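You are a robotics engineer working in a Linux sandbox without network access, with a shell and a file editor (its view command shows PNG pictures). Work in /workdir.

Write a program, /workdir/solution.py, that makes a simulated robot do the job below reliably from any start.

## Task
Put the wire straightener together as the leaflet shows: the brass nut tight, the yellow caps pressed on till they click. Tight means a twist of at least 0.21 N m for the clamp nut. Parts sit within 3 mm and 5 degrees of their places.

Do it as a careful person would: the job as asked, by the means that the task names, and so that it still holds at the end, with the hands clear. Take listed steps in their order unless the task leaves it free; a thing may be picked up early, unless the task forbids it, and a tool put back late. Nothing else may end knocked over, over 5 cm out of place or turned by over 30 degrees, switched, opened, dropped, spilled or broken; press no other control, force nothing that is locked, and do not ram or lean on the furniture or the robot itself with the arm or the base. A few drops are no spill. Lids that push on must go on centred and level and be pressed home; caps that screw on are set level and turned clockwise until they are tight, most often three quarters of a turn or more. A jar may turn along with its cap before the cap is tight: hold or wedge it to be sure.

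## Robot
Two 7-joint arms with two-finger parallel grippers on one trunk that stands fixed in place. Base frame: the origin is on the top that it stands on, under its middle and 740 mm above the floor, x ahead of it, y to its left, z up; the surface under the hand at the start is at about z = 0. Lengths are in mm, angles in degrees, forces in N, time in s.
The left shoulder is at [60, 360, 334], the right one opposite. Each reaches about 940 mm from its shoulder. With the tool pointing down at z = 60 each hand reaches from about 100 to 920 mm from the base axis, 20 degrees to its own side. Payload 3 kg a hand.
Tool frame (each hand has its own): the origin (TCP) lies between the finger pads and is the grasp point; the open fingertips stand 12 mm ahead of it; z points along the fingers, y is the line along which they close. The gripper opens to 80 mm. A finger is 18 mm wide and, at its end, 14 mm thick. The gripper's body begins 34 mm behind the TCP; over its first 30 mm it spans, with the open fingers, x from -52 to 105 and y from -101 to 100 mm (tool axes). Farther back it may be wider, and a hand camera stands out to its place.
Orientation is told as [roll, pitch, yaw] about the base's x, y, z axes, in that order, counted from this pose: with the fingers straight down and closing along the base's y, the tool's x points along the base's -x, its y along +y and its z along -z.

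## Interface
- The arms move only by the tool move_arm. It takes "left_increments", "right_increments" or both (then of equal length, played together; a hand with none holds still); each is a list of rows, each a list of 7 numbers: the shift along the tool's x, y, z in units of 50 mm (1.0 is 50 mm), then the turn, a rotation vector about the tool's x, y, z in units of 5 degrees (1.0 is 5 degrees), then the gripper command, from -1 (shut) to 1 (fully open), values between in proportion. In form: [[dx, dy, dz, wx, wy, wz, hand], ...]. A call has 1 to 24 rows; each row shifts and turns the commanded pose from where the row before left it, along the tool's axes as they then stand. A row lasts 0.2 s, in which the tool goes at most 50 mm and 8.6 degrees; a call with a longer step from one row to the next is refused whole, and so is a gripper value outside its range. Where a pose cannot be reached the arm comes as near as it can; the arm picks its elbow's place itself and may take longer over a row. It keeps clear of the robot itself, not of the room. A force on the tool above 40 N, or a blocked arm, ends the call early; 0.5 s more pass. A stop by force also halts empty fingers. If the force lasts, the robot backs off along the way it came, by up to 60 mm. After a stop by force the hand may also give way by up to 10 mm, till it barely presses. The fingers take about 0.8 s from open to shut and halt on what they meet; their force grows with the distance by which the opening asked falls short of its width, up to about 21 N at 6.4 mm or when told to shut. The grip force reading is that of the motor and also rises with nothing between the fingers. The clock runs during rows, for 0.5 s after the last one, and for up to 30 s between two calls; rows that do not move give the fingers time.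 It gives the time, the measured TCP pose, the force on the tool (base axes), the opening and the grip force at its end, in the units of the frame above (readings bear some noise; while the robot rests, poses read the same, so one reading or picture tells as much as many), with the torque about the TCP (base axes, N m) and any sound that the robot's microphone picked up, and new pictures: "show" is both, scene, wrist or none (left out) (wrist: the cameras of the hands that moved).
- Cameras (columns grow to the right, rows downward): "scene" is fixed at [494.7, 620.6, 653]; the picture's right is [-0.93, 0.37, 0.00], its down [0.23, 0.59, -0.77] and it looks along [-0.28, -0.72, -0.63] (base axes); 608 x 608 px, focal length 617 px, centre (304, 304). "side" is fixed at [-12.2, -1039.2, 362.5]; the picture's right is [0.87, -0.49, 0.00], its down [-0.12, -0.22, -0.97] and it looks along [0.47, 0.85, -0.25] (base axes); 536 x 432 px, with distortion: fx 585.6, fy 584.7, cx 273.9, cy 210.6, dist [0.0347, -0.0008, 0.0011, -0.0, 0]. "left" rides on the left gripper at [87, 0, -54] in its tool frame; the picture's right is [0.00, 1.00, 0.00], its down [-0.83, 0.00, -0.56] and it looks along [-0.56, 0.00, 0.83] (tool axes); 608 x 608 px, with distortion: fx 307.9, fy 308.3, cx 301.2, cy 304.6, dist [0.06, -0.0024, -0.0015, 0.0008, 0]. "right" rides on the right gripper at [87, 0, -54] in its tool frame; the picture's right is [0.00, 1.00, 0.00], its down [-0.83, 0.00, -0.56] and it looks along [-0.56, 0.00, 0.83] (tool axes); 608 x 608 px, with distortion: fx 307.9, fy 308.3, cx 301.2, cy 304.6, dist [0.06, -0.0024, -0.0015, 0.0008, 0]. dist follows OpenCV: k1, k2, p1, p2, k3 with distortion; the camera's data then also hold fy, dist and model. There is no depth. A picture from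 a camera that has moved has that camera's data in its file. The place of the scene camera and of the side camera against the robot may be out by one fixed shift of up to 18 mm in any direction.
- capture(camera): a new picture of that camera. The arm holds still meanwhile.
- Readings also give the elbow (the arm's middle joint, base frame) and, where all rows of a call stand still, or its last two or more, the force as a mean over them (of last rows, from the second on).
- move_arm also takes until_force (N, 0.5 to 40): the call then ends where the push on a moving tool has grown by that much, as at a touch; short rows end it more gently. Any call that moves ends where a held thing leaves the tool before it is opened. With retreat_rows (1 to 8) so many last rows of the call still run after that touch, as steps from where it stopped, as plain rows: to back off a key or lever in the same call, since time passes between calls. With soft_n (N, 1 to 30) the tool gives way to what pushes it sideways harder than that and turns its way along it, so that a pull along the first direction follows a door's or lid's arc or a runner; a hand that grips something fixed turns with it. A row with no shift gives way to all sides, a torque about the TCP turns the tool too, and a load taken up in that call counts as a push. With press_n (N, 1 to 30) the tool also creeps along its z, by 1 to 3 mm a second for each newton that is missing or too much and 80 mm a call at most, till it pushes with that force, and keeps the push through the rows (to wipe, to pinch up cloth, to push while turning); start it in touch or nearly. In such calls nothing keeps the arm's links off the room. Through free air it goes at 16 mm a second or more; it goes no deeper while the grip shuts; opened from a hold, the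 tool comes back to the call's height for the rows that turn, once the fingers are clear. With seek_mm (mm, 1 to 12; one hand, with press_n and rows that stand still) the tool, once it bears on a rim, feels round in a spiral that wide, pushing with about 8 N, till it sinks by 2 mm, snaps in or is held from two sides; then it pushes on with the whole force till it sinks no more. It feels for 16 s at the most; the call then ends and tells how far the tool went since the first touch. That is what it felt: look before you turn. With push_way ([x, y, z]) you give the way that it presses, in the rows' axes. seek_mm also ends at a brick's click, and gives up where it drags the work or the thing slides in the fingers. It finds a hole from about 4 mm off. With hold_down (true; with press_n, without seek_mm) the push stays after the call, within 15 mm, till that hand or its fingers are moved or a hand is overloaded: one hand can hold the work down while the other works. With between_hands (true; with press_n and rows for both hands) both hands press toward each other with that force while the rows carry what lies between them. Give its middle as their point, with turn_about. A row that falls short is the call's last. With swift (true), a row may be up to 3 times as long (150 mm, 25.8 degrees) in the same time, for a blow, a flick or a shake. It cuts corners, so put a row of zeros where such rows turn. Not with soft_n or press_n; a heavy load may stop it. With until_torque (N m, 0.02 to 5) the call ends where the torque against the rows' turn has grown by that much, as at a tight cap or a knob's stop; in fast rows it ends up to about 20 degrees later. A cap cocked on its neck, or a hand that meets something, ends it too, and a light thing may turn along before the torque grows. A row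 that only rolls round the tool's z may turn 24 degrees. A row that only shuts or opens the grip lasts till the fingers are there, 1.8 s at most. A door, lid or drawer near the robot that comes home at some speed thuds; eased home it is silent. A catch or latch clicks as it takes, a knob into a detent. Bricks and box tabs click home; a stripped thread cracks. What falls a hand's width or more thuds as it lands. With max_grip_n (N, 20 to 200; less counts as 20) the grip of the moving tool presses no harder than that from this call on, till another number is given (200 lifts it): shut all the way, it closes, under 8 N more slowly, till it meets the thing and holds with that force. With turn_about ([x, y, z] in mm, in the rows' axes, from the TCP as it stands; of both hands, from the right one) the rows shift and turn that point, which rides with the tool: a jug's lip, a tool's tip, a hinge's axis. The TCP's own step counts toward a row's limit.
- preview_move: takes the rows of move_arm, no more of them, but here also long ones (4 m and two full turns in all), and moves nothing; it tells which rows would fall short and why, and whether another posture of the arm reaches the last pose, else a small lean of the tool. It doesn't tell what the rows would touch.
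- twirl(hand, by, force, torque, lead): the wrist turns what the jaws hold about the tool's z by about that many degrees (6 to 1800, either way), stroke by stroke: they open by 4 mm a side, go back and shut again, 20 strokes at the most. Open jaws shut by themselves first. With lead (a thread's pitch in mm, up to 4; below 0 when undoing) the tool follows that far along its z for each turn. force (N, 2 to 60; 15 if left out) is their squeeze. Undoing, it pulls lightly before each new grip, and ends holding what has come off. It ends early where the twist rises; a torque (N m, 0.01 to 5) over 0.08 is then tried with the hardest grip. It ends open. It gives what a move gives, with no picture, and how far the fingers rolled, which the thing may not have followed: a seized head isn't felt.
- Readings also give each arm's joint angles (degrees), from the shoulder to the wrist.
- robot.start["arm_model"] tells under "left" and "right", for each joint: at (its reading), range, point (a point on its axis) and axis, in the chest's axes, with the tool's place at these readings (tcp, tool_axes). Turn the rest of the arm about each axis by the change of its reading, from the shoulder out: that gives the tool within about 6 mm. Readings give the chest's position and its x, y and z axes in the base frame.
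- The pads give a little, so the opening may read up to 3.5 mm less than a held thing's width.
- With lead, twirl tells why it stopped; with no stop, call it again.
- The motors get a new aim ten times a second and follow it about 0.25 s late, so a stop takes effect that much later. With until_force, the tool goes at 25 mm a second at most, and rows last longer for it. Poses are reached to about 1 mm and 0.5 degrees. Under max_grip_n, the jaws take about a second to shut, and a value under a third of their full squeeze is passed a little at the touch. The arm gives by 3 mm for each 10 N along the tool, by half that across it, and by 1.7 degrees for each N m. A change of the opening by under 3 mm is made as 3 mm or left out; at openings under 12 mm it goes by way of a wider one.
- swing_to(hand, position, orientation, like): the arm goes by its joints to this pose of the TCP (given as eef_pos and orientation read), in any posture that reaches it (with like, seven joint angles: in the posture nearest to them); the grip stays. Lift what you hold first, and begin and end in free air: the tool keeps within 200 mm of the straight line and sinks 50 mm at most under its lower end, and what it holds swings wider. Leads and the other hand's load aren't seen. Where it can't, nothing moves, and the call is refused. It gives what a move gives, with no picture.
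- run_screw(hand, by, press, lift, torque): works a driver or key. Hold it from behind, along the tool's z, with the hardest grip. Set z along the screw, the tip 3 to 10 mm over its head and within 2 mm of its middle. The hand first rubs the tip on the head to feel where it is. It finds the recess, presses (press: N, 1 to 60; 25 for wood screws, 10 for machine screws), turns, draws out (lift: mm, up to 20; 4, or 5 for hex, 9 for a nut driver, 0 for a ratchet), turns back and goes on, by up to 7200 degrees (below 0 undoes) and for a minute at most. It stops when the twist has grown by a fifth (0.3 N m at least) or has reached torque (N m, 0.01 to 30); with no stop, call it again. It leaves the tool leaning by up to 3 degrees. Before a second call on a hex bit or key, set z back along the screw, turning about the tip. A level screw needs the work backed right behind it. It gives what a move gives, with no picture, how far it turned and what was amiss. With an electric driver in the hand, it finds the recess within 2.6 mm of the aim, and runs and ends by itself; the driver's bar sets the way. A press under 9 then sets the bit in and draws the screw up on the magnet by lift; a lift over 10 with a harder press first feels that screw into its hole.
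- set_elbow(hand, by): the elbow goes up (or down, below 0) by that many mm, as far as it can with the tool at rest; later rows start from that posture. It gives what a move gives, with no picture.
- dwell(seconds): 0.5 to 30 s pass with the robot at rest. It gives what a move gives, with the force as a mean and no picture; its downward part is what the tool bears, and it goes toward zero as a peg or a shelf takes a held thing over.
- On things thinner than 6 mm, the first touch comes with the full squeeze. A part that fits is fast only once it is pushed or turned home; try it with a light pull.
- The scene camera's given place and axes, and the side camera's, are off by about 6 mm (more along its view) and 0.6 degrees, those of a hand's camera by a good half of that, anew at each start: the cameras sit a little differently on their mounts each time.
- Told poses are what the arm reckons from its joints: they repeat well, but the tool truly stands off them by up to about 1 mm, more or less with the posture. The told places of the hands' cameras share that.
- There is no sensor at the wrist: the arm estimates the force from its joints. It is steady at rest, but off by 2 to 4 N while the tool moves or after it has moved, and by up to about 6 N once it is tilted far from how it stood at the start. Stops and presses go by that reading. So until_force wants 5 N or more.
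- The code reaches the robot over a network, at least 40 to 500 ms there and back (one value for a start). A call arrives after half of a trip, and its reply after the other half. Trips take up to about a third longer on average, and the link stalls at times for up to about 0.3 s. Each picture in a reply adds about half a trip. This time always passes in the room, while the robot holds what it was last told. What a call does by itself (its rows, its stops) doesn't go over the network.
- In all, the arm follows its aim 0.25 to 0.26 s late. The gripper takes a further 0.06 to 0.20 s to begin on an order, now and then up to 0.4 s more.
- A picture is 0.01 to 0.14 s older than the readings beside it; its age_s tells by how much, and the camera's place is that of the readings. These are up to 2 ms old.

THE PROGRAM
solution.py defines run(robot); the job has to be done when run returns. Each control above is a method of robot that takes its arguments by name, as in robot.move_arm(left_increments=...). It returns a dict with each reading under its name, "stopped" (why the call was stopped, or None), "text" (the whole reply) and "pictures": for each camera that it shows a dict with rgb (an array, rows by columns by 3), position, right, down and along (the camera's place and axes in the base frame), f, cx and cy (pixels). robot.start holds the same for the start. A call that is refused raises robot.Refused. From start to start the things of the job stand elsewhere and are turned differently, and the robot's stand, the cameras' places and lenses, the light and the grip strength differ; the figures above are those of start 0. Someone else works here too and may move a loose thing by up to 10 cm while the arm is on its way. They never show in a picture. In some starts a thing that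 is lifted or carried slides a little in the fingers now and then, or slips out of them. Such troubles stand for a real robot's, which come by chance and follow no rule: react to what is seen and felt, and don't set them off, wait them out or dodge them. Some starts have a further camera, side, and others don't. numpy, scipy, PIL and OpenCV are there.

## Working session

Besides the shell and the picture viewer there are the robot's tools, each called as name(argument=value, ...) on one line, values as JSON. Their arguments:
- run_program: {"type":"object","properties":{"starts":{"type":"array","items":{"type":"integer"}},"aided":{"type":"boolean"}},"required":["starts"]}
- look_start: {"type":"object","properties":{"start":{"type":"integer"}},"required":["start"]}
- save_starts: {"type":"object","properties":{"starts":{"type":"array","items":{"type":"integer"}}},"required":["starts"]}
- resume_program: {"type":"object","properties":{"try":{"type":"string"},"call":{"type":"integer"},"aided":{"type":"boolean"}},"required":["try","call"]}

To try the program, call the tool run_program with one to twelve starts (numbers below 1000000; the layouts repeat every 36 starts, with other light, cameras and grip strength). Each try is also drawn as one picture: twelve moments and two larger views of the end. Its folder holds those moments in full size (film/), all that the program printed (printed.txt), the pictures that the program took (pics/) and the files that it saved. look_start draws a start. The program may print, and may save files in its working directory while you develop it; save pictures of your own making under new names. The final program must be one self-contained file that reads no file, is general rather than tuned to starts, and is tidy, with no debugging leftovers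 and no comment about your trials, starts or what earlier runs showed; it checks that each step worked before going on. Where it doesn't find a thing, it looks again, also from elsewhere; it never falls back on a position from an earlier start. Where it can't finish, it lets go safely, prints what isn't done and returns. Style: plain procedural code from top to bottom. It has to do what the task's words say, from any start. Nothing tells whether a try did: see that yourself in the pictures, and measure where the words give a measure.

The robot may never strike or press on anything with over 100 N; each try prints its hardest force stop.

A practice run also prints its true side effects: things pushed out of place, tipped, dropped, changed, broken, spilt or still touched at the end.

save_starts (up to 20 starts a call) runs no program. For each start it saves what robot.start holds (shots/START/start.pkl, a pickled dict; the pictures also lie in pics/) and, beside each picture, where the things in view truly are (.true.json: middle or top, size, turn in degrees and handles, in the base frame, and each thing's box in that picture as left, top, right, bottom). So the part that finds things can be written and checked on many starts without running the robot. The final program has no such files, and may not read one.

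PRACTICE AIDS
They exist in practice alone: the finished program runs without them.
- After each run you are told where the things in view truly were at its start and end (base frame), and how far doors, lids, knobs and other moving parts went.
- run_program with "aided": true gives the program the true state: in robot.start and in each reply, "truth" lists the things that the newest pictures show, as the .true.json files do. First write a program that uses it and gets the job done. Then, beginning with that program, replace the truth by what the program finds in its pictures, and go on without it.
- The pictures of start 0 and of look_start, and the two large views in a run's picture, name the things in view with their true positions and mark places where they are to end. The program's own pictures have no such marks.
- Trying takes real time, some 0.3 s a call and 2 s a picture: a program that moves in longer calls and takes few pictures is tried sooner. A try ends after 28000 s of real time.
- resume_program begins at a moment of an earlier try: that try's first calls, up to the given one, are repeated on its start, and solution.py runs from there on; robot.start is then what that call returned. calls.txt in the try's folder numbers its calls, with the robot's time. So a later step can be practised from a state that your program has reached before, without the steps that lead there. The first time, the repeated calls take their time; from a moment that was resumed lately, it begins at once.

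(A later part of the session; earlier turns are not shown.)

```bash
cd /workdir; for n in 3 5 6; do echo == $n; cut -c1-140 runs/021_start$n/dbg.txt | grep -v ' plate 0\| mount' | tail -n +9; done
```

```text
== 3
 112   169     in hand 0.75 [ 0.1 -0.   0.  -0.  -0.2  0. ]
 115   175     rest [ 0.2 -0.6  0.6] [-2.3, 0.5, 0.2]
 118   178     seen slide 0.83 [ 0.  -0.4  0. ]
 118   178   plan nut left 25 [328. -66.] lean 0 w 31.0 None
 122   184     relocate nut 0.62 [-0.2  0.2 -0.   0. ]
 124   186     relocate nut 0.55 [ 0.5 -0.7  0.2  0. ]
 126   190     grip 31.0 42.4
 129   194     in hand 0.82 [-0.1 -0.1  0.1  0.   1.1 -0. ]
 131   196     in hand 0.71 [-0.3  0.   0.1  0.  -0.   0. ]
 134   200     rest [-0.8  0.2 -7.9] [-3.5, -0.4, 7.0]
 135   263     twirl 528.0 8
 136   263     seen nut 0.69 [-0.   0.1  5.8]
 138   330     twirl 880.0 6
 139   330     seen nut 0.62 [-0.1  0.1  2.9]
 141   403       ! the twist at the wrist rose to the torque asked for []
 141   403     twirl 760.0 7
 142   403     seen nut 0.42 [-0.2  0.3  0.1]
 145   406     seen nut 0.39 [-0.2  0.4  0. ]
 145   406   plan roller right 20 [425. 280.] lean 0 w 40.0 None
 156   428     relocate roller 0.98 [ 0.6  0.2 -0.   0. ]
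 158   431     relocate roller 0.0 [-0.  0.  0.  0.]
 159   432   plan roller right 16 [393. 152.] lean 0 w 40.0 None
 162   440     relocate roller 0.61 [ 1.5  0.3 -0.2  0. ]
 164   442     relocate roller 0.97 [ 0.5  0.2 -0.1  0. ]
 166   446     grip 39.1 42.8
 170   450     in hand 0.89 [ 0.2  0.  -0.7 -0.  -0.2  0. ]
 172   452     in hand 0.92 [ 0.1 -0.  -0.1 -0.   0.1 -0. ]
 175   458     rest [ 0.3  0.2 -0.2] [-0.1, -1.9, 7.4]
 178   461     seen roller 0.8 [-0.1  0.1 -0.1]
 178   461   plan roller right 20 [184. 244.] lean 0 w 40.0 None
 179   466     no route
 179   466   plan roller right 23 [184. 244.] lean 0 w 40.0 None
 179   466     no route
 179   466   plan roller right 40 [356.  42.] lean 0 w 40.0 None
 182   479     relocate roller 0.63 [ 0.5  0.1 -0.2  0. ]
 184   481     relocate roller 0.96 [ 0.1 -0.3 -0.1  0. ]
 186   485     grip 39.4 43.0
 194   497     in hand 0.68 [ 0.3  0.1 -0.6 -0.  -0.5 -0. ]
 196   499     in hand 0.76 [ 0.2 -0.  -0.2 -0.   0.3  0. ]
 199   504     rest [-0.1 -0.1  0.2] [-3.2, -2.9, 5.6]
 202   507     seen roller 0.8 [ 0.3  0.2 -0.1]
 202   507   plan roller right 16 [184. 244.] lean 0 w 40.0 None
 203   512     no route
 203   512   plan roller right 32 [184. 244.] lean 0 w 40.0 None
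 203   512     no route
 203   512   plan roller right 26 [184. 244.] lean 0 w 40.0 None
 203   512     no route
 203   512   plan roller right 55 [184. 244.] lean 0 w 40.0 None
 203   512     no route
 203   512   plan roller right 34 [184. 244.] lean 0 w 40.0 None
 203   512     no route
 203   512   plan roller right 58 [184. 244.] lean 0 w 40.0 None
 203   512     no route
 203   512   plan roller right 32 [184. 244.] lean 0 w 40.0 None
 203   512     no route
 203   512   plan roller right 46 [184. 244.] lean 0 w 40.0 None
 203   512     no route
 207   545 Not done: the roller could not be fitted; 10 parts are not in place.
== 5
 122   191     relocate slide 0.88 [-0.3  0.4  0.4  0.2]
 124   195     grip 74.0 20.0
 128   200     in hand 0.71 [-0.   0.   0.9 -0.   0.2 -0.1]
 130   202     in hand 0.75 [ 0.1  0.  -0.  -0.  -0.1  0. ]
 133   208     rest [ 0.  -0.2  0. ] [-0.5, -2.0, 4.1]
 136   211     seen slide 0.85 [-0.1  0.3  0.1]
 136   211   plan nut left 24 [226. -59.] lean 0 w 31.0 None
 144   227     relocate nut 0.87 [-0.1  1.   0.3 -0. ]
 146   229     relocate nut 0.86 [-0.3  0.2  0.9 -0. ]
 148   233     grip 31.2 19.9
 153   240     in hand 0.71 [ 0.1  0.1 -0.1  0.   1.   0. ]
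 155   242     in hand 0.66 [-0.2  0.1  0.1  0.  -0.   0. ]
 158   247     rest [-0.7 -0.2 -8.1] [-2.7, 1.9, 7.0]
 159   311     twirl 1100.0 7
 160   311     seen nut 0.6 [ 0.  -0.2  3.9]
 162   373     twirl 900.0 6
 163   373     seen nut 0.48 [ 0.1 -0.1  0.8]
 165   435       ! the twist at the wrist rose to the torque asked for []
 165   435     twirl 392.0 7
 166   435     seen nut 0.45 [ 0.1 -0.1  0.3]
 169   438     seen nut 0.32 [ 0.1 -0.   0.3]
 169   438   plan roller right 21 [342. 246.] lean 0 w 40.0 None
 177   457     relocate roller 0.98 [-0.1  1.9  0.1 -0. ]
 179   459     relocate roller 0.99 [ 0.1  0.6 -0.2 -0. ]
 181   464     grip 39.6 20.1
 185   470     in hand 0.87 [ 0.8 -0.  -0.6  0.   0.   0. ]
 187   472     in hand 0.87 [ 0.1 -0.  -0.1  0.   0.   0. ]
 190   478     rest [-0.3 -0.1  0.2] [-3.5, 1.2, 6.8]
 193   481     seen roller 0.77 [ 0.3 -0.1 -0.2]
 193   481   plan roller right 16 [116. 190.] lean 0 w 40.0 None
 194   486     no route
 194   486   plan roller right 22 [116. 190.] lean 0 w 40.0 None
 194   486     no route
 194   486   plan roller right 23 [116. 190.] lean 0 w 40.0 None
 194   486     no route
 194   486   plan roller right 41 [116. 190.] lean 0 w 40.0 None
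 194   486     no route
 194   486   plan roller right 44 [116. 190.] lean 0 w 40.0 None
 194   486     no route
 194   486   plan roller right 21 [116. 190.] lean 0 w 40.0 None
 194   486     no route
 194   486   plan roller right 37 [116. 190.] lean 0 w 40.0 None
 194   486     no route
 194   486   plan roller right 42 [116. 190.] lean 0 w 40.0 None
 194   486     no route
 198   523 Not done: the roller could not be fitted; 11 parts are not in place.
== 6
 117   189     in hand 0.76 [ 0.1  0.  -0.   0.  -0.   0.1]
 120   195     rest [ 0.4 -0.2  0. ] [-4.4, 3.6, 15.3]
 123   198     seen slide 0.84 [-0.1 -0.4  0.1]
 123   198   plan nut left 24 [ 333. -128.] lean 0 w 31.0 None
 127   204     relocate nut 0.8 [-0.7  0.7  0.3  0. ]
 129   206     relocate nut 0.82 [0.3 0.3 0.6 0. ]
 131   210     grip 30.7 41.8
 135   215     in hand 0.71 [-0.6 -0.1  0.4  0.   1.3 -0. ]
 137   217     in hand 0.66 [-0.2  0.   0.1  0.  -0.2  0. ]
 140   222     rest [-0.5  0.1 -7.6] [-2.4, 1.6, 6.5]
 141   287     twirl 588.0 8
 142   287     seen nut 0.64 [-0.1  0.1  5.7]
 144   354     twirl 880.0 6
 145   354     seen nut 0.61 [-0.2  0.2  2.7]
 147   432       ! the twist at the wrist rose to the torque asked for []
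 147   432     twirl 793.0 7
 148   432     seen nut 0.56 [-0.   0.3  0.3]
 151   435     seen nut 0.5 [-0.   0.3  0.4]
 151   435   plan roller right 22 [401. 287.] lean 0 w 40.0 None
 161   456     relocate roller 0.92 [-0.8  0.9 -0.3  0. ]
 163   459     relocate roller 0.0 [ 0. -0.  0.  0.]
 164   461   plan roller left 61 [406. 370.] lean 0 w 40.0 None
 175   482     relocate roller 0.58 [0.4 1.1 0.  0. ]
 177   484     relocate roller 0.9 [-0.1  0.1  0.2  0. ]
 179   488     grip 39.1 41.6
 184   494     in hand 0.8 [-0.2  0.2  0.1  0.  -0.1 -0. ]
 186   496     in hand 0.8 [-0.2 -0.   0.1  0.  -0.1 -0. ]
 189   502     rest [-0.8 -0.   0.3] [0.5, -0.5, 6.7]
 192   506     seen roller 0.78 [-0.  -0.1 -0.4]
 192   506   plan roller left 114 [253. 508.] lean 0 w 40.0 None
 201   524     relocate roller 0.96 [0.3 1.5 0.4 0. ]
 203   526     relocate roller 0.94 [-0.4 -0.5  0.3  0. ]
 205   531     grip 39.4 42.2
 207   535    refused swing_to it found no way there; nothing moved
 208   538    refused swing_to it found no way there; nothing moved
 209   541    refused swing_to it found no way there; nothing moved
 209   541   lost or stuck 39.4
 214   546    refused swing_to it found no way there; nothing moved
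 215   548    refused swing_to it found no way there; nothing moved
 216   550    refused swing_to it found no way there; nothing moved
 216   550 Not done: the roller could not be fitted; 11 parts are not in place.
```

```bash
cd /workdir && ls && ls src dev runs && wc -l src/*.py && cat src/10_head.py src/20_arm.py
```

```text
__pycache__
dev
pics
runs
shots
solution.py
src
start0
dev:
a.png
b.png
build.py
c.png
cam0.py
geo.pkl
geo.py
geo2.py
geo3.py
geo4.py
kin0.py
lay.pkl
lay.py
lib0.py
off.py
ov.py
ov0.png
ov1.png
ov2.png
plan_all.py
prog.py
rep.py
resume.py
t1.py
t2.py
t3.py
t4.py
t5.py
t6.py
v.py
wrap.py

runs:
003_start0
004_start0
005_start0
006_start0
007_start0
008_start0
009_start0
010_start0
011_start0
012_start0
012_start29
012_start6
013_start0
013_start1
013_start2
013_start3
013_start4
013_start5
014_start4
015_start4
016_start4
017_start4
018_start4
019_start4
020_start4
021_start0
021_start1
021_start2
021_start3
021_start5
021_start6

src:
10_head.py
20_arm.py
30_see.py
40_find.py
50_survey.py
60_plan.py
70_handle.py
90_run.py
   95 src/10_head.py
  335 src/20_arm.py
  203 src/30_see.py
  163 src/40_find.py
   86 src/50_survey.py
  151 src/60_plan.py
  205 src/70_handle.py
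   61 src/90_run.py
 1299 total
"""Assembles the wire straightener in the leaflet's order.

Slide, clamp nut, three rollers on the plate, two on the slide, five caps, two wire guides.
Lengths are in mm and angles in degrees; a pose is a 4 x 4 matrix in the base frame.
"""
from types import SimpleNamespace

import cv2
import numpy as np
from scipy.ndimage import map_coordinates
from scipy.optimize import least_squares
from scipy.spatial.distance import cdist
from scipy.spatial.transform import Rotation

HANDS = ("left", "right")
OTHER = {"left": "right", "right": "left"}
SIDE = {"left": 1.0, "right": -1.0}

# The plate's frame lies on the table under its middle, y along it, x toward the slide's pins.
PLATE_TOP = 16.0
PLATE_STUDS = [(-31.5, y) for y in (-64.0, 0.0, 64.0)]
SLIDE_STUDS = [(4.5, y) for y in (-32.0, 32.0)]
PINS = [(37.5, y) for y in (-42.0, 0.0, 42.0)]
SOCKETS = [(-13.5, y) for y in (-118.0, 118.0)]
BOLTS = [(x, y) for x in (-48.5, 48.5) for y in (-135.4, 135.4)]

# A part's frame lies in the middle of its underside.
HEIGHT = {"slide": 37.0, "nut": 36.0, "roller": 16.0, "cap": 15.0, "guide": 34.0}
COUNT = {"slide": 1, "nut": 1, "roller": 5, "cap": 5, "guide": 2}

# The leaflet's steps: each part's seat in the plate's frame as x, y, z and yaw.
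STEPS = ([("slide", (21.5, 0.0, PLATE_TOP, 0.0)), ("nut", (37.5, 0.0, 28.0, 0.0))]
         + [("roller", (x, y, 28.0, 0.0)) for x, y in PLATE_STUDS + SLIDE_STUDS]
         + [("cap", (x, y, 44.0, 0.0)) for x, y in PLATE_STUDS + SLIDE_STUDS]
         + [("guide", (x, y, PLATE_TOP, 90.0)) for x, y in SOCKETS])

LEAFLET_HALF_WIDTH, LEAFLET_DEPTH, LEAFLET_HEIGHT, LEAFLET_RUN = 210.0, 193.0, 265.0, 135.0

S = SimpleNamespace()


# ---------------------------------------------------------------- poses

def frame(x=0.0, y=0.0, z=0.0, yaw=0.0, pitch=0.0, roll=0.0):
    pose = np.eye(4)
    pose[:3, :3] = Rotation.from_euler("xyz", [roll, pitch, yaw], degrees=True).as_matrix()
    pose[:3, 3] = x, y, z
    return pose


DOWN = frame(pitch=180)


def nudge(step):
    """The pose made of a shift and a rotation vector."""
    pose = np.eye(4)
    pose[:3, :3] = Rotation.from_rotvec(step[3:], degrees=True).as_matrix()
    pose[:3, 3] = step[:3]
    return pose


def step_between(a, b):
    """Shift and rotation vector that lead from a to b, in the axes of a."""
    d = np.linalg.inv(a) @ b
    return np.r_[d[:3, 3], Rotation.from_matrix(d[:3, :3]).as_rotvec(degrees=True)]


def apply(pose, points):
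    return points @ pose[:3, :3].T + pose[:3, 3]


def raised(pose, by):
    return frame(z=by) @ pose


def yaw_of(pose):
    return np.degrees(np.arctan2(-pose[0, 1], pose[1, 1]))


def wrap(angle, period=360.0):
    return (angle + period / 2) % period - period / 2


def apart(a, b):
    return np.linalg.norm(a[:2, 3] - b[:2, 3])


def ring(x, y, z, radius, n=32):
    a = np.linspace(0, 2 * np.pi, n, endpoint=False)
    return np.c_[x + radius * np.cos(a), y + radius * np.sin(a), np.full(n, z)]


def grid(*axes):
    return np.stack(np.meshgrid(*axes, indexing="ij"), -1).reshape(-1, len(axes)).astype(float)


# ---------------------------------------------------------------- kinematics

def forward(hand, q):
    """Tool poses, joint points and joint axes for rows of joint angles."""
    model = S.model[hand]
    angle = np.radians(np.atleast_2d(q) - model["at"])
    turn = np.tile(np.eye(3), (len(angle), 1, 1))
    shift = np.tile(S.chest, (len(angle), 1))
    points, axes = [], []
    for j, (point, axis) in enumerate(zip(model["point"], model["axis"])):
        points.append(turn @ point + shift)
        axes.append(turn @ axis)
        k = np.cross(np.eye(3), axis / np.linalg.norm(axis))
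        a = angle[:, j, None, None]
        turn = turn @ (np.eye(3) + np.sin(a) * k + (1 - np.cos(a)) * (k @ k))
        shift = points[-1] - turn @ point
    tool = np.tile(np.eye(4), (len(angle), 1, 1))
    tool[:, :3, :3] = turn @ model["tool_axes"].T
    tool[:, :3, 3] = turn @ model["tcp"] + shift
    return tool, np.stack(points, 1), np.stack(axes, 1)


def inverse(hand, q, goal, rounds=25, spare=4.0):
    """Moves each row of joint angles to the goal by least motion; tells which rows got there."""
    low, high = S.model[hand]["range"].T + [[spare], [-spare]]
    q = np.clip(np.atleast_2d(q), low, high)
    for _ in range(rounds + 1):
        tool, points, axes = forward(hand, q)
        turn = goal[..., :3, :3] @ tool[:, :3, :3].transpose(0, 2, 1)
        error = np.c_[(goal[..., :3, 3] - tool[:, :3, 3]) / 300, Rotation.from_matrix(turn).as_rotvec()]
        there = np.abs(error).max(1) < 1e-3
        if there.all():
            break
        columns = np.concatenate([np.cross(axes, tool[:, None, :3, 3] - points) / 300, axes], 2)
        for _ in range(2):
            square = columns.transpose(0, 2, 1) @ columns + 2e-4 * np.eye(6)
            step = np.degrees(columns @ np.linalg.solve(square, error[..., None]))[..., 0]
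            stuck = ((q <= low) & (step < 0)) | ((q >= high) & (step > 0))
            columns = columns * ~stuck[..., None]
        q = np.clip(q + step / np.maximum(1, np.abs(step).max(1, keepdims=True) / 20), low, high)
    return q, there


def awkwardness(hand, q):
    """Grows near the joints' ends and with a swung elbow or a flipped wrist."""
    low, high = S.model[hand]["range"].T
    cramped = np.maximum(0, 22 - np.minimum(q - low, high - q))
    swung = np.abs(np.sin(np.radians(q[:, 1])) * np.sin(np.radians(q[:, 2])))
    return (cramped ** 2).sum(1) / 10 + 40 * swung + 0.05 * np.abs(q[:, 2]) + 0.15 * np.abs(q[:, 4])


def postures(hand, goal):
    """Distinct joint angles that put the tool at the goal, the easiest first."""
    x, y = goal[:2, 3] - S.model[hand]["point"][0][:2]
    bearing = -SIDE[hand] * np.degrees(np.arctan2(y, x))
    seeds = [[0, 10, 0, 130, 0, 55], [0, 50, 0, 70, 0, 60]]
    for s in (1, -1):
        seeds += [[0, 20, 10 * s, 157, 145 * s, -8], [-20 * s, 20, 35 * s, 158, 145 * s, -15],
                  [0, 20, 12 * s, 160, 100 * s, -5], [-35 * s, 35, 45 * s, 130, -25 * s, 50],
                  [-55 * s, 55, 65 * s, 150, -60 * s, 45]]
    q = np.c_[seeds, np.zeros(len(seeds))]
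    q[:, 6] = wrap(bearing + SIDE[hand] * yaw_of(goal) - q[:, 4] + 45) - 45
    q[:, 0] += bearing
    q, there = inverse(hand, q, goal)
    q = q[there]
    kept = []
    for row in q[np.argsort(awkwardness(hand, q))]:
        if all(np.abs(row - k).max() > 12 for k in kept):
            kept.append(row)
    return kept


# ---------------------------------------------------------------- clearance

def hand_balls(opening):
    """The hand as balls (x, y, z, radius) in the tool frame."""
    half = opening / 2
    balls = [grid([-14, 0, 14], np.linspace(-95, 95, 18), [-44], [8]),
             grid([0], np.linspace(-80, 80, 7), [-64, -95], [24]),
             grid([-44], [-9, 9], [-58, -76], [10]),
             grid([0], [0], [-125, -165, -205, -250], [47]),
             [[0, -66, -138, 30], [65, 0, -79, 9], [48, 0, -87, 9]]]
    for s in (1, -1):
        balls += [grid([-6, 0, 6], [s * (half + 3), s * (half + 11)], [9, 2, -6], [3]),
                  grid([-4, 4], [s * (half + 14)], [-17], [7]), grid([-4, 4], [s * (half + 19)], [-29], [7]),
                  [[92, 9 * s, -60, 8], [100, 9 * s, -72, 8], [83, 9 * s, -66, 8]]]
    return np.vstack(balls)


def link_balls(points, axes):
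    """Balls round the shoulder and upper arm, and round the elbow, forearm and wrist."""
    def ball(centre, radius):
        return np.c_[centre, np.full(len(centre), radius)]

    shoulder, elbow, wrist = points[:, 1], points[:, 3], points[:, 4]
    upper = [ball(shoulder + k * axes[:, 1], 62) for k in (-70, 0, 70)]
    upper += [ball(shoulder + t * (points[:, 2] - shoulder), 66) for t in (0.25, 0.5, 0.75)]
    back = axes[:, 4] * np.sign(((elbow - wrist) * axes[:, 4]).sum(1, keepdims=True))
    lower = [ball(elbow + k * axes[:, 3], 62) for k in (-52, 52)]
    lower += [ball(wrist + k * back, 60) for k in (310, 250, 200)]
    lower += [ball(wrist + k * back + aside * axes[:, 5], radius)
              for k, aside, radius in ((140, 55, 48), (75, 78, 44), (0, 78, 52), (0, 8, 52))]
    return np.stack(upper, 1), np.stack(lower, 1)


def block(pose, x, y, half_x, half_y, radius, top):
    """An upright solid on the table: a rectangle widened by a radius."""
    return np.r_[apply(pose, np.array([x, y, 0.0]))[:2], yaw_of(pose), half_x, half_y, radius, pose[2, 3] + top]


def part_blocks(part):
    pose = part.pose
    if part.kind == "slide":
        return [block(pose, 0, 0, 29, 56, 0, 12.5)] + [block(pose, -17, y, 0, 0, 5, 37) for y in (-32, 32)]
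    if part.kind == "guide":
        return [block(pose, 0, 0, 8, 14, 0, 34)]
    return [block(pose, 0, 0, 0, 0, {"nut": 16, "roller": 20, "cap": 11}[part.kind], HEIGHT[part.kind])]


def obstacles(but=None):
    """Everything low that stands on the table."""
    blocks = [block(np.eye(4), 0, 0, 0, 0, 50, 60), block(np.eye(4), -25, 0, 90, 22, 3, 110)]
    if S.plate is not None:
        blocks += [block(S.plate, 0, 0, 62.5, 150, 0, PLATE_TOP)]
        blocks += [block(S.plate, x, y, 0, 0, r, top) for x, y in PLATE_STUDS for r, top in ((5, 53), (10, 28))]
        blocks += [block(S.plate, x, y, 0, 0, 4, 40) for x, y in PINS]
        blocks += [block(S.plate, x, y, 19.5, 13.5, 0, 28) for x, y in SOCKETS]
        blocks += [block(S.plate, x, y, 0, 0, 8, 22) for x, y in BOLTS]
    for part in S.loose + S.fitted:
        if part is not but:
            blocks += part_blocks(part)
    return np.array(blocks)


def gap_to_blocks(balls, blocks):
    gap = np.inf
    balls = balls[balls[:, 2] - balls[:, 3] < blocks[:, 6].max() + 30]
    for x, y, yaw, half_x, half_y, radius, top in blocks:
        near = balls[np.hypot(balls[:, 0] - x, balls[:, 1] - y) - balls[:, 3] < half_x + half_y + radius + 30]
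        if len(near):
            local = np.abs((near[:, :2] - [x, y]) @ frame(yaw=yaw)[:2, :2]) - [half_x, half_y]
            beside = np.linalg.norm(np.maximum(local, 0), axis=1) - radius
            outside = np.hypot(np.maximum(beside, 0), np.maximum(near[:, 2] - top, 0))
            gap = min(gap, (outside - near[:, 3]).min())
    return gap


def gap_to_leaflet(balls):
    """Until the leaflet is found, all that is lower than its top counts as taken."""
    if S.leaflet is None:
        return (balls[:, 2] - balls[:, 3] - LEAFLET_HEIGHT)[balls[:, 0] + balls[:, 3] > 380].min(initial=np.inf)
    x, y, z = apply(np.linalg.inv(S.leaflet), balls[:, :3]).T
    before = (z * LEAFLET_RUN - x * LEAFLET_HEIGHT) / np.hypot(LEAFLET_RUN, LEAFLET_HEIGHT)
    profile = np.max([before, z - LEAFLET_HEIGHT, x - LEAFLET_DEPTH], 0)
    outside = np.hypot(np.maximum(profile, 0), np.maximum(np.abs(y) - LEAFLET_HALF_WIDTH, 0))
    return (outside - balls[:, 3]).min()


def gap_to_trunk(balls):
    """To the zones that the robot keeps free round the feet of its arms and its mast."""
    feet = [block(np.eye(4), *S.model[h]["point"][0][:2], 0, 0, radius, top)
            for h in HANDS for radius, top in ((103, 190), (90, 330))]
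    mast = np.hypot(balls[:, 0] + 0.11 * np.maximum(balls[:, 2] - 60, 0), balls[:, 1]) - 28 - balls[:, 3]
    return min(gap_to_blocks(balls, np.array(feet)), mast.min())


def place_balls(tools, balls):
    centres = balls[:, :3] @ tools[:, :3, :3].transpose(0, 2, 1) + tools[:, None, :3, 3]
    return np.c_[centres.reshape(-1, 3), np.tile(balls[:, 3], len(tools))]


def balls_room(balls, blocks, keep):
    """How much more than the wanted distance the balls keep from everything but the other arm."""
    table = (balls[:, 2] - balls[:, 3]).min()
    return min(gap_to_blocks(balls, blocks) - keep, table - keep + 0.5,
               gap_to_leaflet(balls) - keep - 5, gap_to_trunk(balls))


def arm_room(hand, q, balls, blocks, keep):
    """The same for a whole arm at rows of joint angles, the other arm included."""
    tools, points, axes = forward(hand, q)
    upper, lower = (b.reshape(-1, 4) for b in link_balls(points, axes))
    room = balls_room(np.vstack([lower, place_balls(tools, balls)]), blocks, keep)
    mine = np.vstack([upper, lower, place_balls(tools, balls[balls[:, 3] > 7])])
    theirs = whole_arm(OTHER[hand])
    between = cdist(mine[:, :3], theirs[:, :3]) - mine[:, 3:] - theirs[:, 3]
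    return min(room, between.min() - 20)


def whole_arm(hand):
    tools, points, axes = forward(hand, joints(hand))
    balls = hand_balls(80)
    return np.vstack([b[0] for b in link_balls(points, axes)] + [place_balls(tools, balls[balls[:, 3] > 8])])


# ---------------------------------------------------------------- moving

PARKED = np.array([10.0, -45, 0, 115, 0, 110, -20])


def joints(hand):
    return np.array(S.reading[hand + "_joint angles"], float)


def tool_pose(hand):
    roll, pitch, yaw = S.reading[hand + "_orientation"]
    return frame(*S.reading[hand + "_eef_pos"], yaw, pitch, roll) @ DOWN


def width(hand):
    return S.reading[hand + "_gripper_width"]


def note_reply(reply):
    """Keeps a reply's readings and any click; returns why the call was stopped, if it was."""
    S.reading = reply
    S.clicked |= any(line.startswith("heard") and ("snap" in line or "click" in line)
                     for line in reply["text"].splitlines())
    if reply['stopped'] or 'heard' in reply['text']: print('      !', (reply['stopped'] or '')[:110], [l for l in reply['text'].splitlines() if l.startswith('heard')]) #D
    return reply["stopped"]


def rows_for(hand, goal, stride):
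    step = step_between(tool_pose(hand), goal)
    n = int(max(1, np.ceil(np.linalg.norm(step[:3]) / stride), np.ceil(np.linalg.norm(step[3:]) / 6)))
    turns = [Rotation.from_rotvec(step[3:] * i / n, degrees=True) for i in range(n)]
    return [np.r_[t.inv().apply(step[:3]) / n / 50, step[3:] / n / 5] for t in turns]


def play(hand, rows, **options):
    """Runs rows of shifts and turns with the present grip; returns why they stopped early, if so."""
    rows = [[float(v) for v in row] + [float(S.opening[hand] / 40 - 1)] for row in rows]
    for i in range(0, len(rows), 24):
        if note_reply(S.robot.move_arm(**{hand + "_increments": rows[i:i + 24]}, **options)):
            break
    return S.reading["stopped"]


def move(hand, goal, stride=20.0, **options):
    return play(hand, rows_for(hand, goal, stride), **options)


def set_jaws(hand, opening):
    if opening != S.opening[hand]:
        S.opening[hand] = opening
        play(hand, np.zeros((2, 6)))


def press(hand, force, rows=8, **options):
    return play(hand, np.zeros((rows, 6)), press_n=force, **options)


def level_leg(hand, a, b):
    """Waypoints from one posture to another that keep the tool's height and lean in between."""
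    t = np.linspace(0, 1, int(np.abs(b - a).max() / 30) + 2)[1:, None]
    q = a + t * (b - a)
    if len(q) > 1:
        ends = forward(hand, [a, b])[0]
        goals = forward(hand, q[:-1])[0]
        between = ends[0, :3, 2:] + t[:-1, None] * (ends[1, :3, 2:] - ends[0, :3, 2:])
        axis = between[:, :, 0] / np.linalg.norm(between[:, :, 0], axis=1, keepdims=True)
        goals[:, :3, :3] = Rotation.from_rotvec(np.cross(goals[:, :3, 2], axis)).as_matrix() @ goals[:, :3, :3]
        goals[:, 2, 3] = between[:, 2, 1]
        q[:-1] = inverse(hand, q[:-1], goals, rounds=5)[0]
    return q


def densely(path):
    return np.vstack([np.linspace(a, b, int(np.abs(b - a).max() / 2) + 2) for a, b in zip(path, path[1:])])


def stopover(hand, q, rise, spread):
    """A posture near q, higher and shifted at random, with the tool pointing down."""
    tool = forward(hand, q)[0][0]
    x, y = tool[:2, 3] + S.random.normal(0, spread, 2)
    goal = frame(x, y, tool[2, 3] + rise, yaw_of(tool) + S.random.normal(0, spread / 3)) @ DOWN
    return inverse(hand, q + S.random.normal(0, spread / 8, 7), goal, rounds=8)[0][0]


def find_route(hand, start, end, balls, tries=80):
    """Clear waypoints between two postures: direct if possible, else by stopovers."""
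    blocks = obstacles()
    slack = min(0, arm_room(hand, start, balls, blocks, 8) - 0.5)
    for attempt in range(tries):
        reach = min(1, attempt / 30)
        shares = [[], [0.5], [0.0, 1.0]][attempt] if attempt < 3 else np.sort(S.random.random(attempt % 2 + 1))
        stops = [stopover(hand, start + s * (end - start), 20 + 150 * reach * S.random.random(), 110 * reach)
                 for s in shares]
        if stops and arm_room(hand, np.array(stops), balls, blocks, 8) < 0:
            continue
        corners = [start, *stops, end]
        path = np.vstack([start] + [level_leg(hand, a, b) for a, b in zip(corners, corners[1:])])
        if arm_room(hand, densely(path), balls, blocks, 8) >= slack:
            return path[1:]
    return None


def swing(hand, q):
    tool = forward(hand, q)[0][0]
    angles = Rotation.from_matrix((tool @ DOWN)[:3, :3]).as_euler("xyz", degrees=True)
    try:
        return note_reply(S.robot.swing_to(hand=hand, position=tool[:3, 3].tolist(), orientation=angles.tolist(),
                                           like=q.tolist()))
    except S.robot.Refused:
        return "refused"


def travel(hand, q, load=None):
    """Takes the arm to a posture by a clear route. A load is given as balls in the tool frame."""
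    balls = hand_balls(width(hand))
    if load is not None:
        balls = np.vstack([balls, load])
    for _ in range(3):
        if np.abs(joints(hand) - q).max() < 1:
            return True
        route = find_route(hand, joints(hand), q, balls)
        if route is None:
            return False
        stopped = next(filter(None, (swing(hand, waypoint) for waypoint in route)), None)
        if stopped != "refused":
            return not stopped
    return False


def park(hand):
    return np.abs(joints(hand) - PARKED).max() < 8 or travel(hand, PARKED)


def go_to(hand, goal):
    """Takes the empty hand to a pose in free air, with the other arm out of the way."""
    park(OTHER[hand])
    balls, blocks = hand_balls(width(hand)), obstacles()
    return any(arm_room(hand, q, balls, blocks, 10) >= 0 and travel(hand, q) for q in postures(hand, goal)[:3])
```

```bash
cd /workdir && cat src/60_plan.py src/90_run.py
```

```text
# ---------------------------------------------------------------- planning

CARRY_HEIGHT = 78.0
ROUND = {"nut": 31.0, "roller": 40.0, "cap": 22.0}
RELAY_COST = 150.0


def turns_of(kind):
    """The turns about its upright axis after which a part looks the same."""
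    return range(0, 360, 15) if kind in ROUND else {"guide": (0, 180), "slide": (0,)}[kind]


def grips_of(kind, lean=0, rough=False):
    """Ways to hold a part: the tool's pose in the part's frame, and the width between the fingers.

    Rough ways do for moving a part out of a tight place, but not for fitting it.
    """
    if kind == "slide":
        sides = [(-17, 0, 28, yaw, 74) for yaw in (0, 180)]
        if rough:
            sides += [(-17, y, 28, yaw, 10) for y in (-32, 32) for yaw in range(0, 360, 30)]
    elif kind == "guide":
        sides = [(0, 0, 30, 90, 16), (0, 0, 30, 0, 28)]
        if rough:
            sides += [(0, 0, 30, yaw, 27) for yaw in (65, 115)]
    else:
        z = {"nut": 31, "roller": 14, "cap": 16.5}[kind]
        sides = [(x, 0, z, 0, ROUND[kind]) for x in ((0, -4, 4) if rough else (0,))]
    dip = 6 * np.cos(np.radians(lean)) + 9 * np.sin(np.radians(lean)) - 12
    floor = 14.5 if kind == "slide" else 2
    return [SimpleNamespace(pose=frame(x, y, max(z - 6, floor + 12 + dip), yaw, -lean) @ frame(z=6) @ DOWN,
                            width=float(across), lean=lean) for x, y, z, yaw, across in sides]


def hand_room(tools, opening, blocks):
    balls = place_balls(tools, hand_balls(opening))
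    return min(gap_to_blocks(balls, blocks), gap_to_leaflet(balls) - 6, gap_to_trunk(balls) + 2)


def follow(hand, q, tools):
    """The postures in which the tool passes these poses, as far as it gets."""
    path = []
    for tool in tools:
        q, there = inverse(hand, q, tool, rounds=8)
        if not there[0]:
            break
        path.append(q[0])


def best_way(hand, kind, pose, grip, gaps, but=None):
    """The easiest straight way down to a grip on a part at this pose, with the jaws wider by one of the gaps."""
    x, y = pose[:2, 3] - S.model[hand]["point"][0][:2]
    if np.hypot(x, y) > 830:
        return None
    blocks = obstacles(but)
    heights = np.linspace(0, CARRY_HEIGHT - pose[2, 3], 7) / np.cos(np.radians(grip.lean))
    options = []
    for turn in turns_of(kind):
        tool = pose @ frame(yaw=turn) @ grip.pose
        line = np.array([tool @ frame(z=-h) for h in heights])
        for gap in gaps:
            room = hand_room(line, grip.width + gap, blocks)
            if room > 1.5:
                wrist = wrap(yaw_of(tool) - np.degrees(np.arctan2(y, x)))
                cost = 3 * (gaps[0] - gap) + 60 / min(room, 12) + abs(wrist) / 20 + S.random.random() * S.whim
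                options.append(SimpleNamespace(cost=cost, turn=turn, line=line, opening=grip.width + gap))
                break
    ways = []
    for way in sorted(options, key=lambda option: option.cost):
        for q in postures(hand, way.line[0])[:3]:
            path = follow(hand, q, way.line)
            if len(path) >= 6:
                links = link_balls(*forward(hand, path)[1:])[1].reshape(-1, 4)
                if balls_room(links, blocks, 10) >= 0:
                    way.q, way.cost = path[-1], way.cost + awkwardness(hand, path).max()
                    ways.append(way)
                    break
        if len(ways) == 3:
            break
    return min(ways, key=lambda w: w.cost, default=None)


def way_to_take(hand, part, grip):
    gaps = [gap for gap in (24, 14, 8) if grip.width + gap <= 80] or [80 - grip.width]
    return best_way(hand, part.kind, part.pose, grip, gaps, part)


def way_to_put(hand, kind, pose, grip, but=None):
    return best_way(hand, kind, pose, grip, (6,), but)


def plans_for(parts, endings):
    """Ways to take one of the parts with a hand and a grip with which it can be fitted."""
    plans = []
    for hand, grip, put in endings:
        for part in parts:
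            take = way_to_take(hand, part, grip)
            if take:
                cost = take.cost + put.cost + 10 * (np.abs(joints(hand) - PARKED).max() < 8)
                plans.append(SimpleNamespace(cost=cost, hand=hand, part=part, grip=grip, take=take, put=put, spot=None))
    return plans


def free_spots(part):
    """Places on the table with much room round them, the most central first."""
    blocks = obstacles(part)
    reach = 65 if part.kind == "slide" else 22
    spots = []
    for x, y in grid(np.arange(140, 520, 20), np.arange(-420, 421, 20)):
        ball = np.array([[x, y, 0, reach]])
        room = min(gap_to_blocks(ball, blocks), gap_to_leaflet(ball) - 30, gap_to_trunk(ball) - 60)
        if room > 8:
            spots.append((np.hypot(x - 330, y) / 12 - min(room, 30), x, y))
    return [(x, y) for _, x, y in sorted(spots)]


def relay_for(parts, endings):
    """A way to move one of the parts to a free place from which it can be fitted."""
    for lean in (0, 14, 22, 29, 35):
        takes = [(way_to_take(hand, part, grip), hand, part, grip)
                 for part in parts for hand in HANDS for grip in grips_of(part.kind, lean, True)]
        for take, hand, part, grip in sorted((t for t in takes if t[0]), key=lambda t: t[0].cost):
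            for x, y in free_spots(part)[:40:4]:
                for yaw in [0] if part.kind in ROUND else (0, 90, 180, -90):
                    spot = frame(x, y, 0, yaw)
                    put = way_to_put(hand, part.kind, spot, grip, part)
                    if put and put.cost < 90 and can_go_on(part, spot, endings):
                        return SimpleNamespace(cost=take.cost + put.cost + RELAY_COST, hand=hand, part=part, grip=grip,
                                               take=take, put=put, spot=spot)
    return None


def can_go_on(part, spot, endings):
    pose, part.pose = part.pose, spot
    possible = any(plan.cost < RELAY_COST for plan in plans_for([part], endings))
    part.pose = pose
    return possible


def make_plan(kind, seat):
    """Which part to take with which hand, and where to bring it: to its seat or first to a free place."""
    parts = [part for part in S.loose if part.kind == kind]
    endings = [(hand, grip, way_to_put(hand, kind, S.plate @ seat, grip)) for hand in HANDS for grip in grips_of(kind)]
    endings = [ending for ending in endings if ending[2]]
    plans = plans_for(parts, endings)
    if min((plan.cost for plan in plans), default=np.inf) > RELAY_COST + 40:
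        plans += filter(None, [relay_for(parts, endings)])
    return min(plans, key=lambda plan: plan.cost, default=None)


# ---------------------------------------------------------------- the job

def search(kind):
    for hand in HANDS:
        sweep(hand, SWEEP + WIDER_SWEEP, lambda: not missing(kind))


def install(kind, seat):
    for attempt in range(8):
        S.whim = 15.0 * attempt
        if not any(part.kind == kind for part in S.loose):
            search(kind)
        plan = make_plan(kind, seat)
        if plan is None:
            print('  no plan') #D
            search(kind)
            continue
        print('  plan', kind, plan.hand, round(plan.cost), plan.part.pose[:2, 3].round(), 'lean', plan.grip.lean, 'w', plan.grip.width, None if plan.spot is None else plan.spot[:2, 3]) #D
        if take(plan):
            if plan.spot is not None:
                put_down(plan.hand, plan.part, plan.spot, plan.put)
            elif fit_part(plan.hand, plan.part, seat, plan.put):
                return True
        if S.held:
            print('  lost or stuck', width(plan.hand)) #D
            look(plan.hand); _mark('trouble') #D
            move(plan.hand, raised(tool_pose(plan.hand), 60)); look(plan.hand) #D
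            S.robot.capture(camera='scene') #D
            return False
    return False


def begin(robot):
    S.robot, S.reading = robot, robot.start
    S.model = {h: {k: np.array(v) for k, v in robot.start["arm_model"][h].items()} for h in HANDS}
    S.chest = np.array(robot.start["chest position"], float)
    S.opening = {h: 80.0 for h in HANDS}
    S.mount = {h: told_mount(h) for h in HANDS}
    S.tint = {}
    S.random, S.whim = np.random.default_rng(0), 0.0
    S.plate = S.leaflet = None
    S.loose, S.held, S.fitted = [], [], []
    S.clicked = False


def assemble(first=0):
    for number, (kind, seat) in list(enumerate(STEPS))[first:]:
        _mark('step%d' % number) #D
        if not install(kind, frame(*seat)):
            return f"the {kind} could not be fitted; {len(STEPS) - number} parts are not in place"
    return None


def run(robot):
    begin(robot)
    trouble = survey() or assemble()
    for hand in HANDS:
        park(hand)
    print(f"Not done: {trouble}." if trouble else "The wire straightener is assembled.")
```

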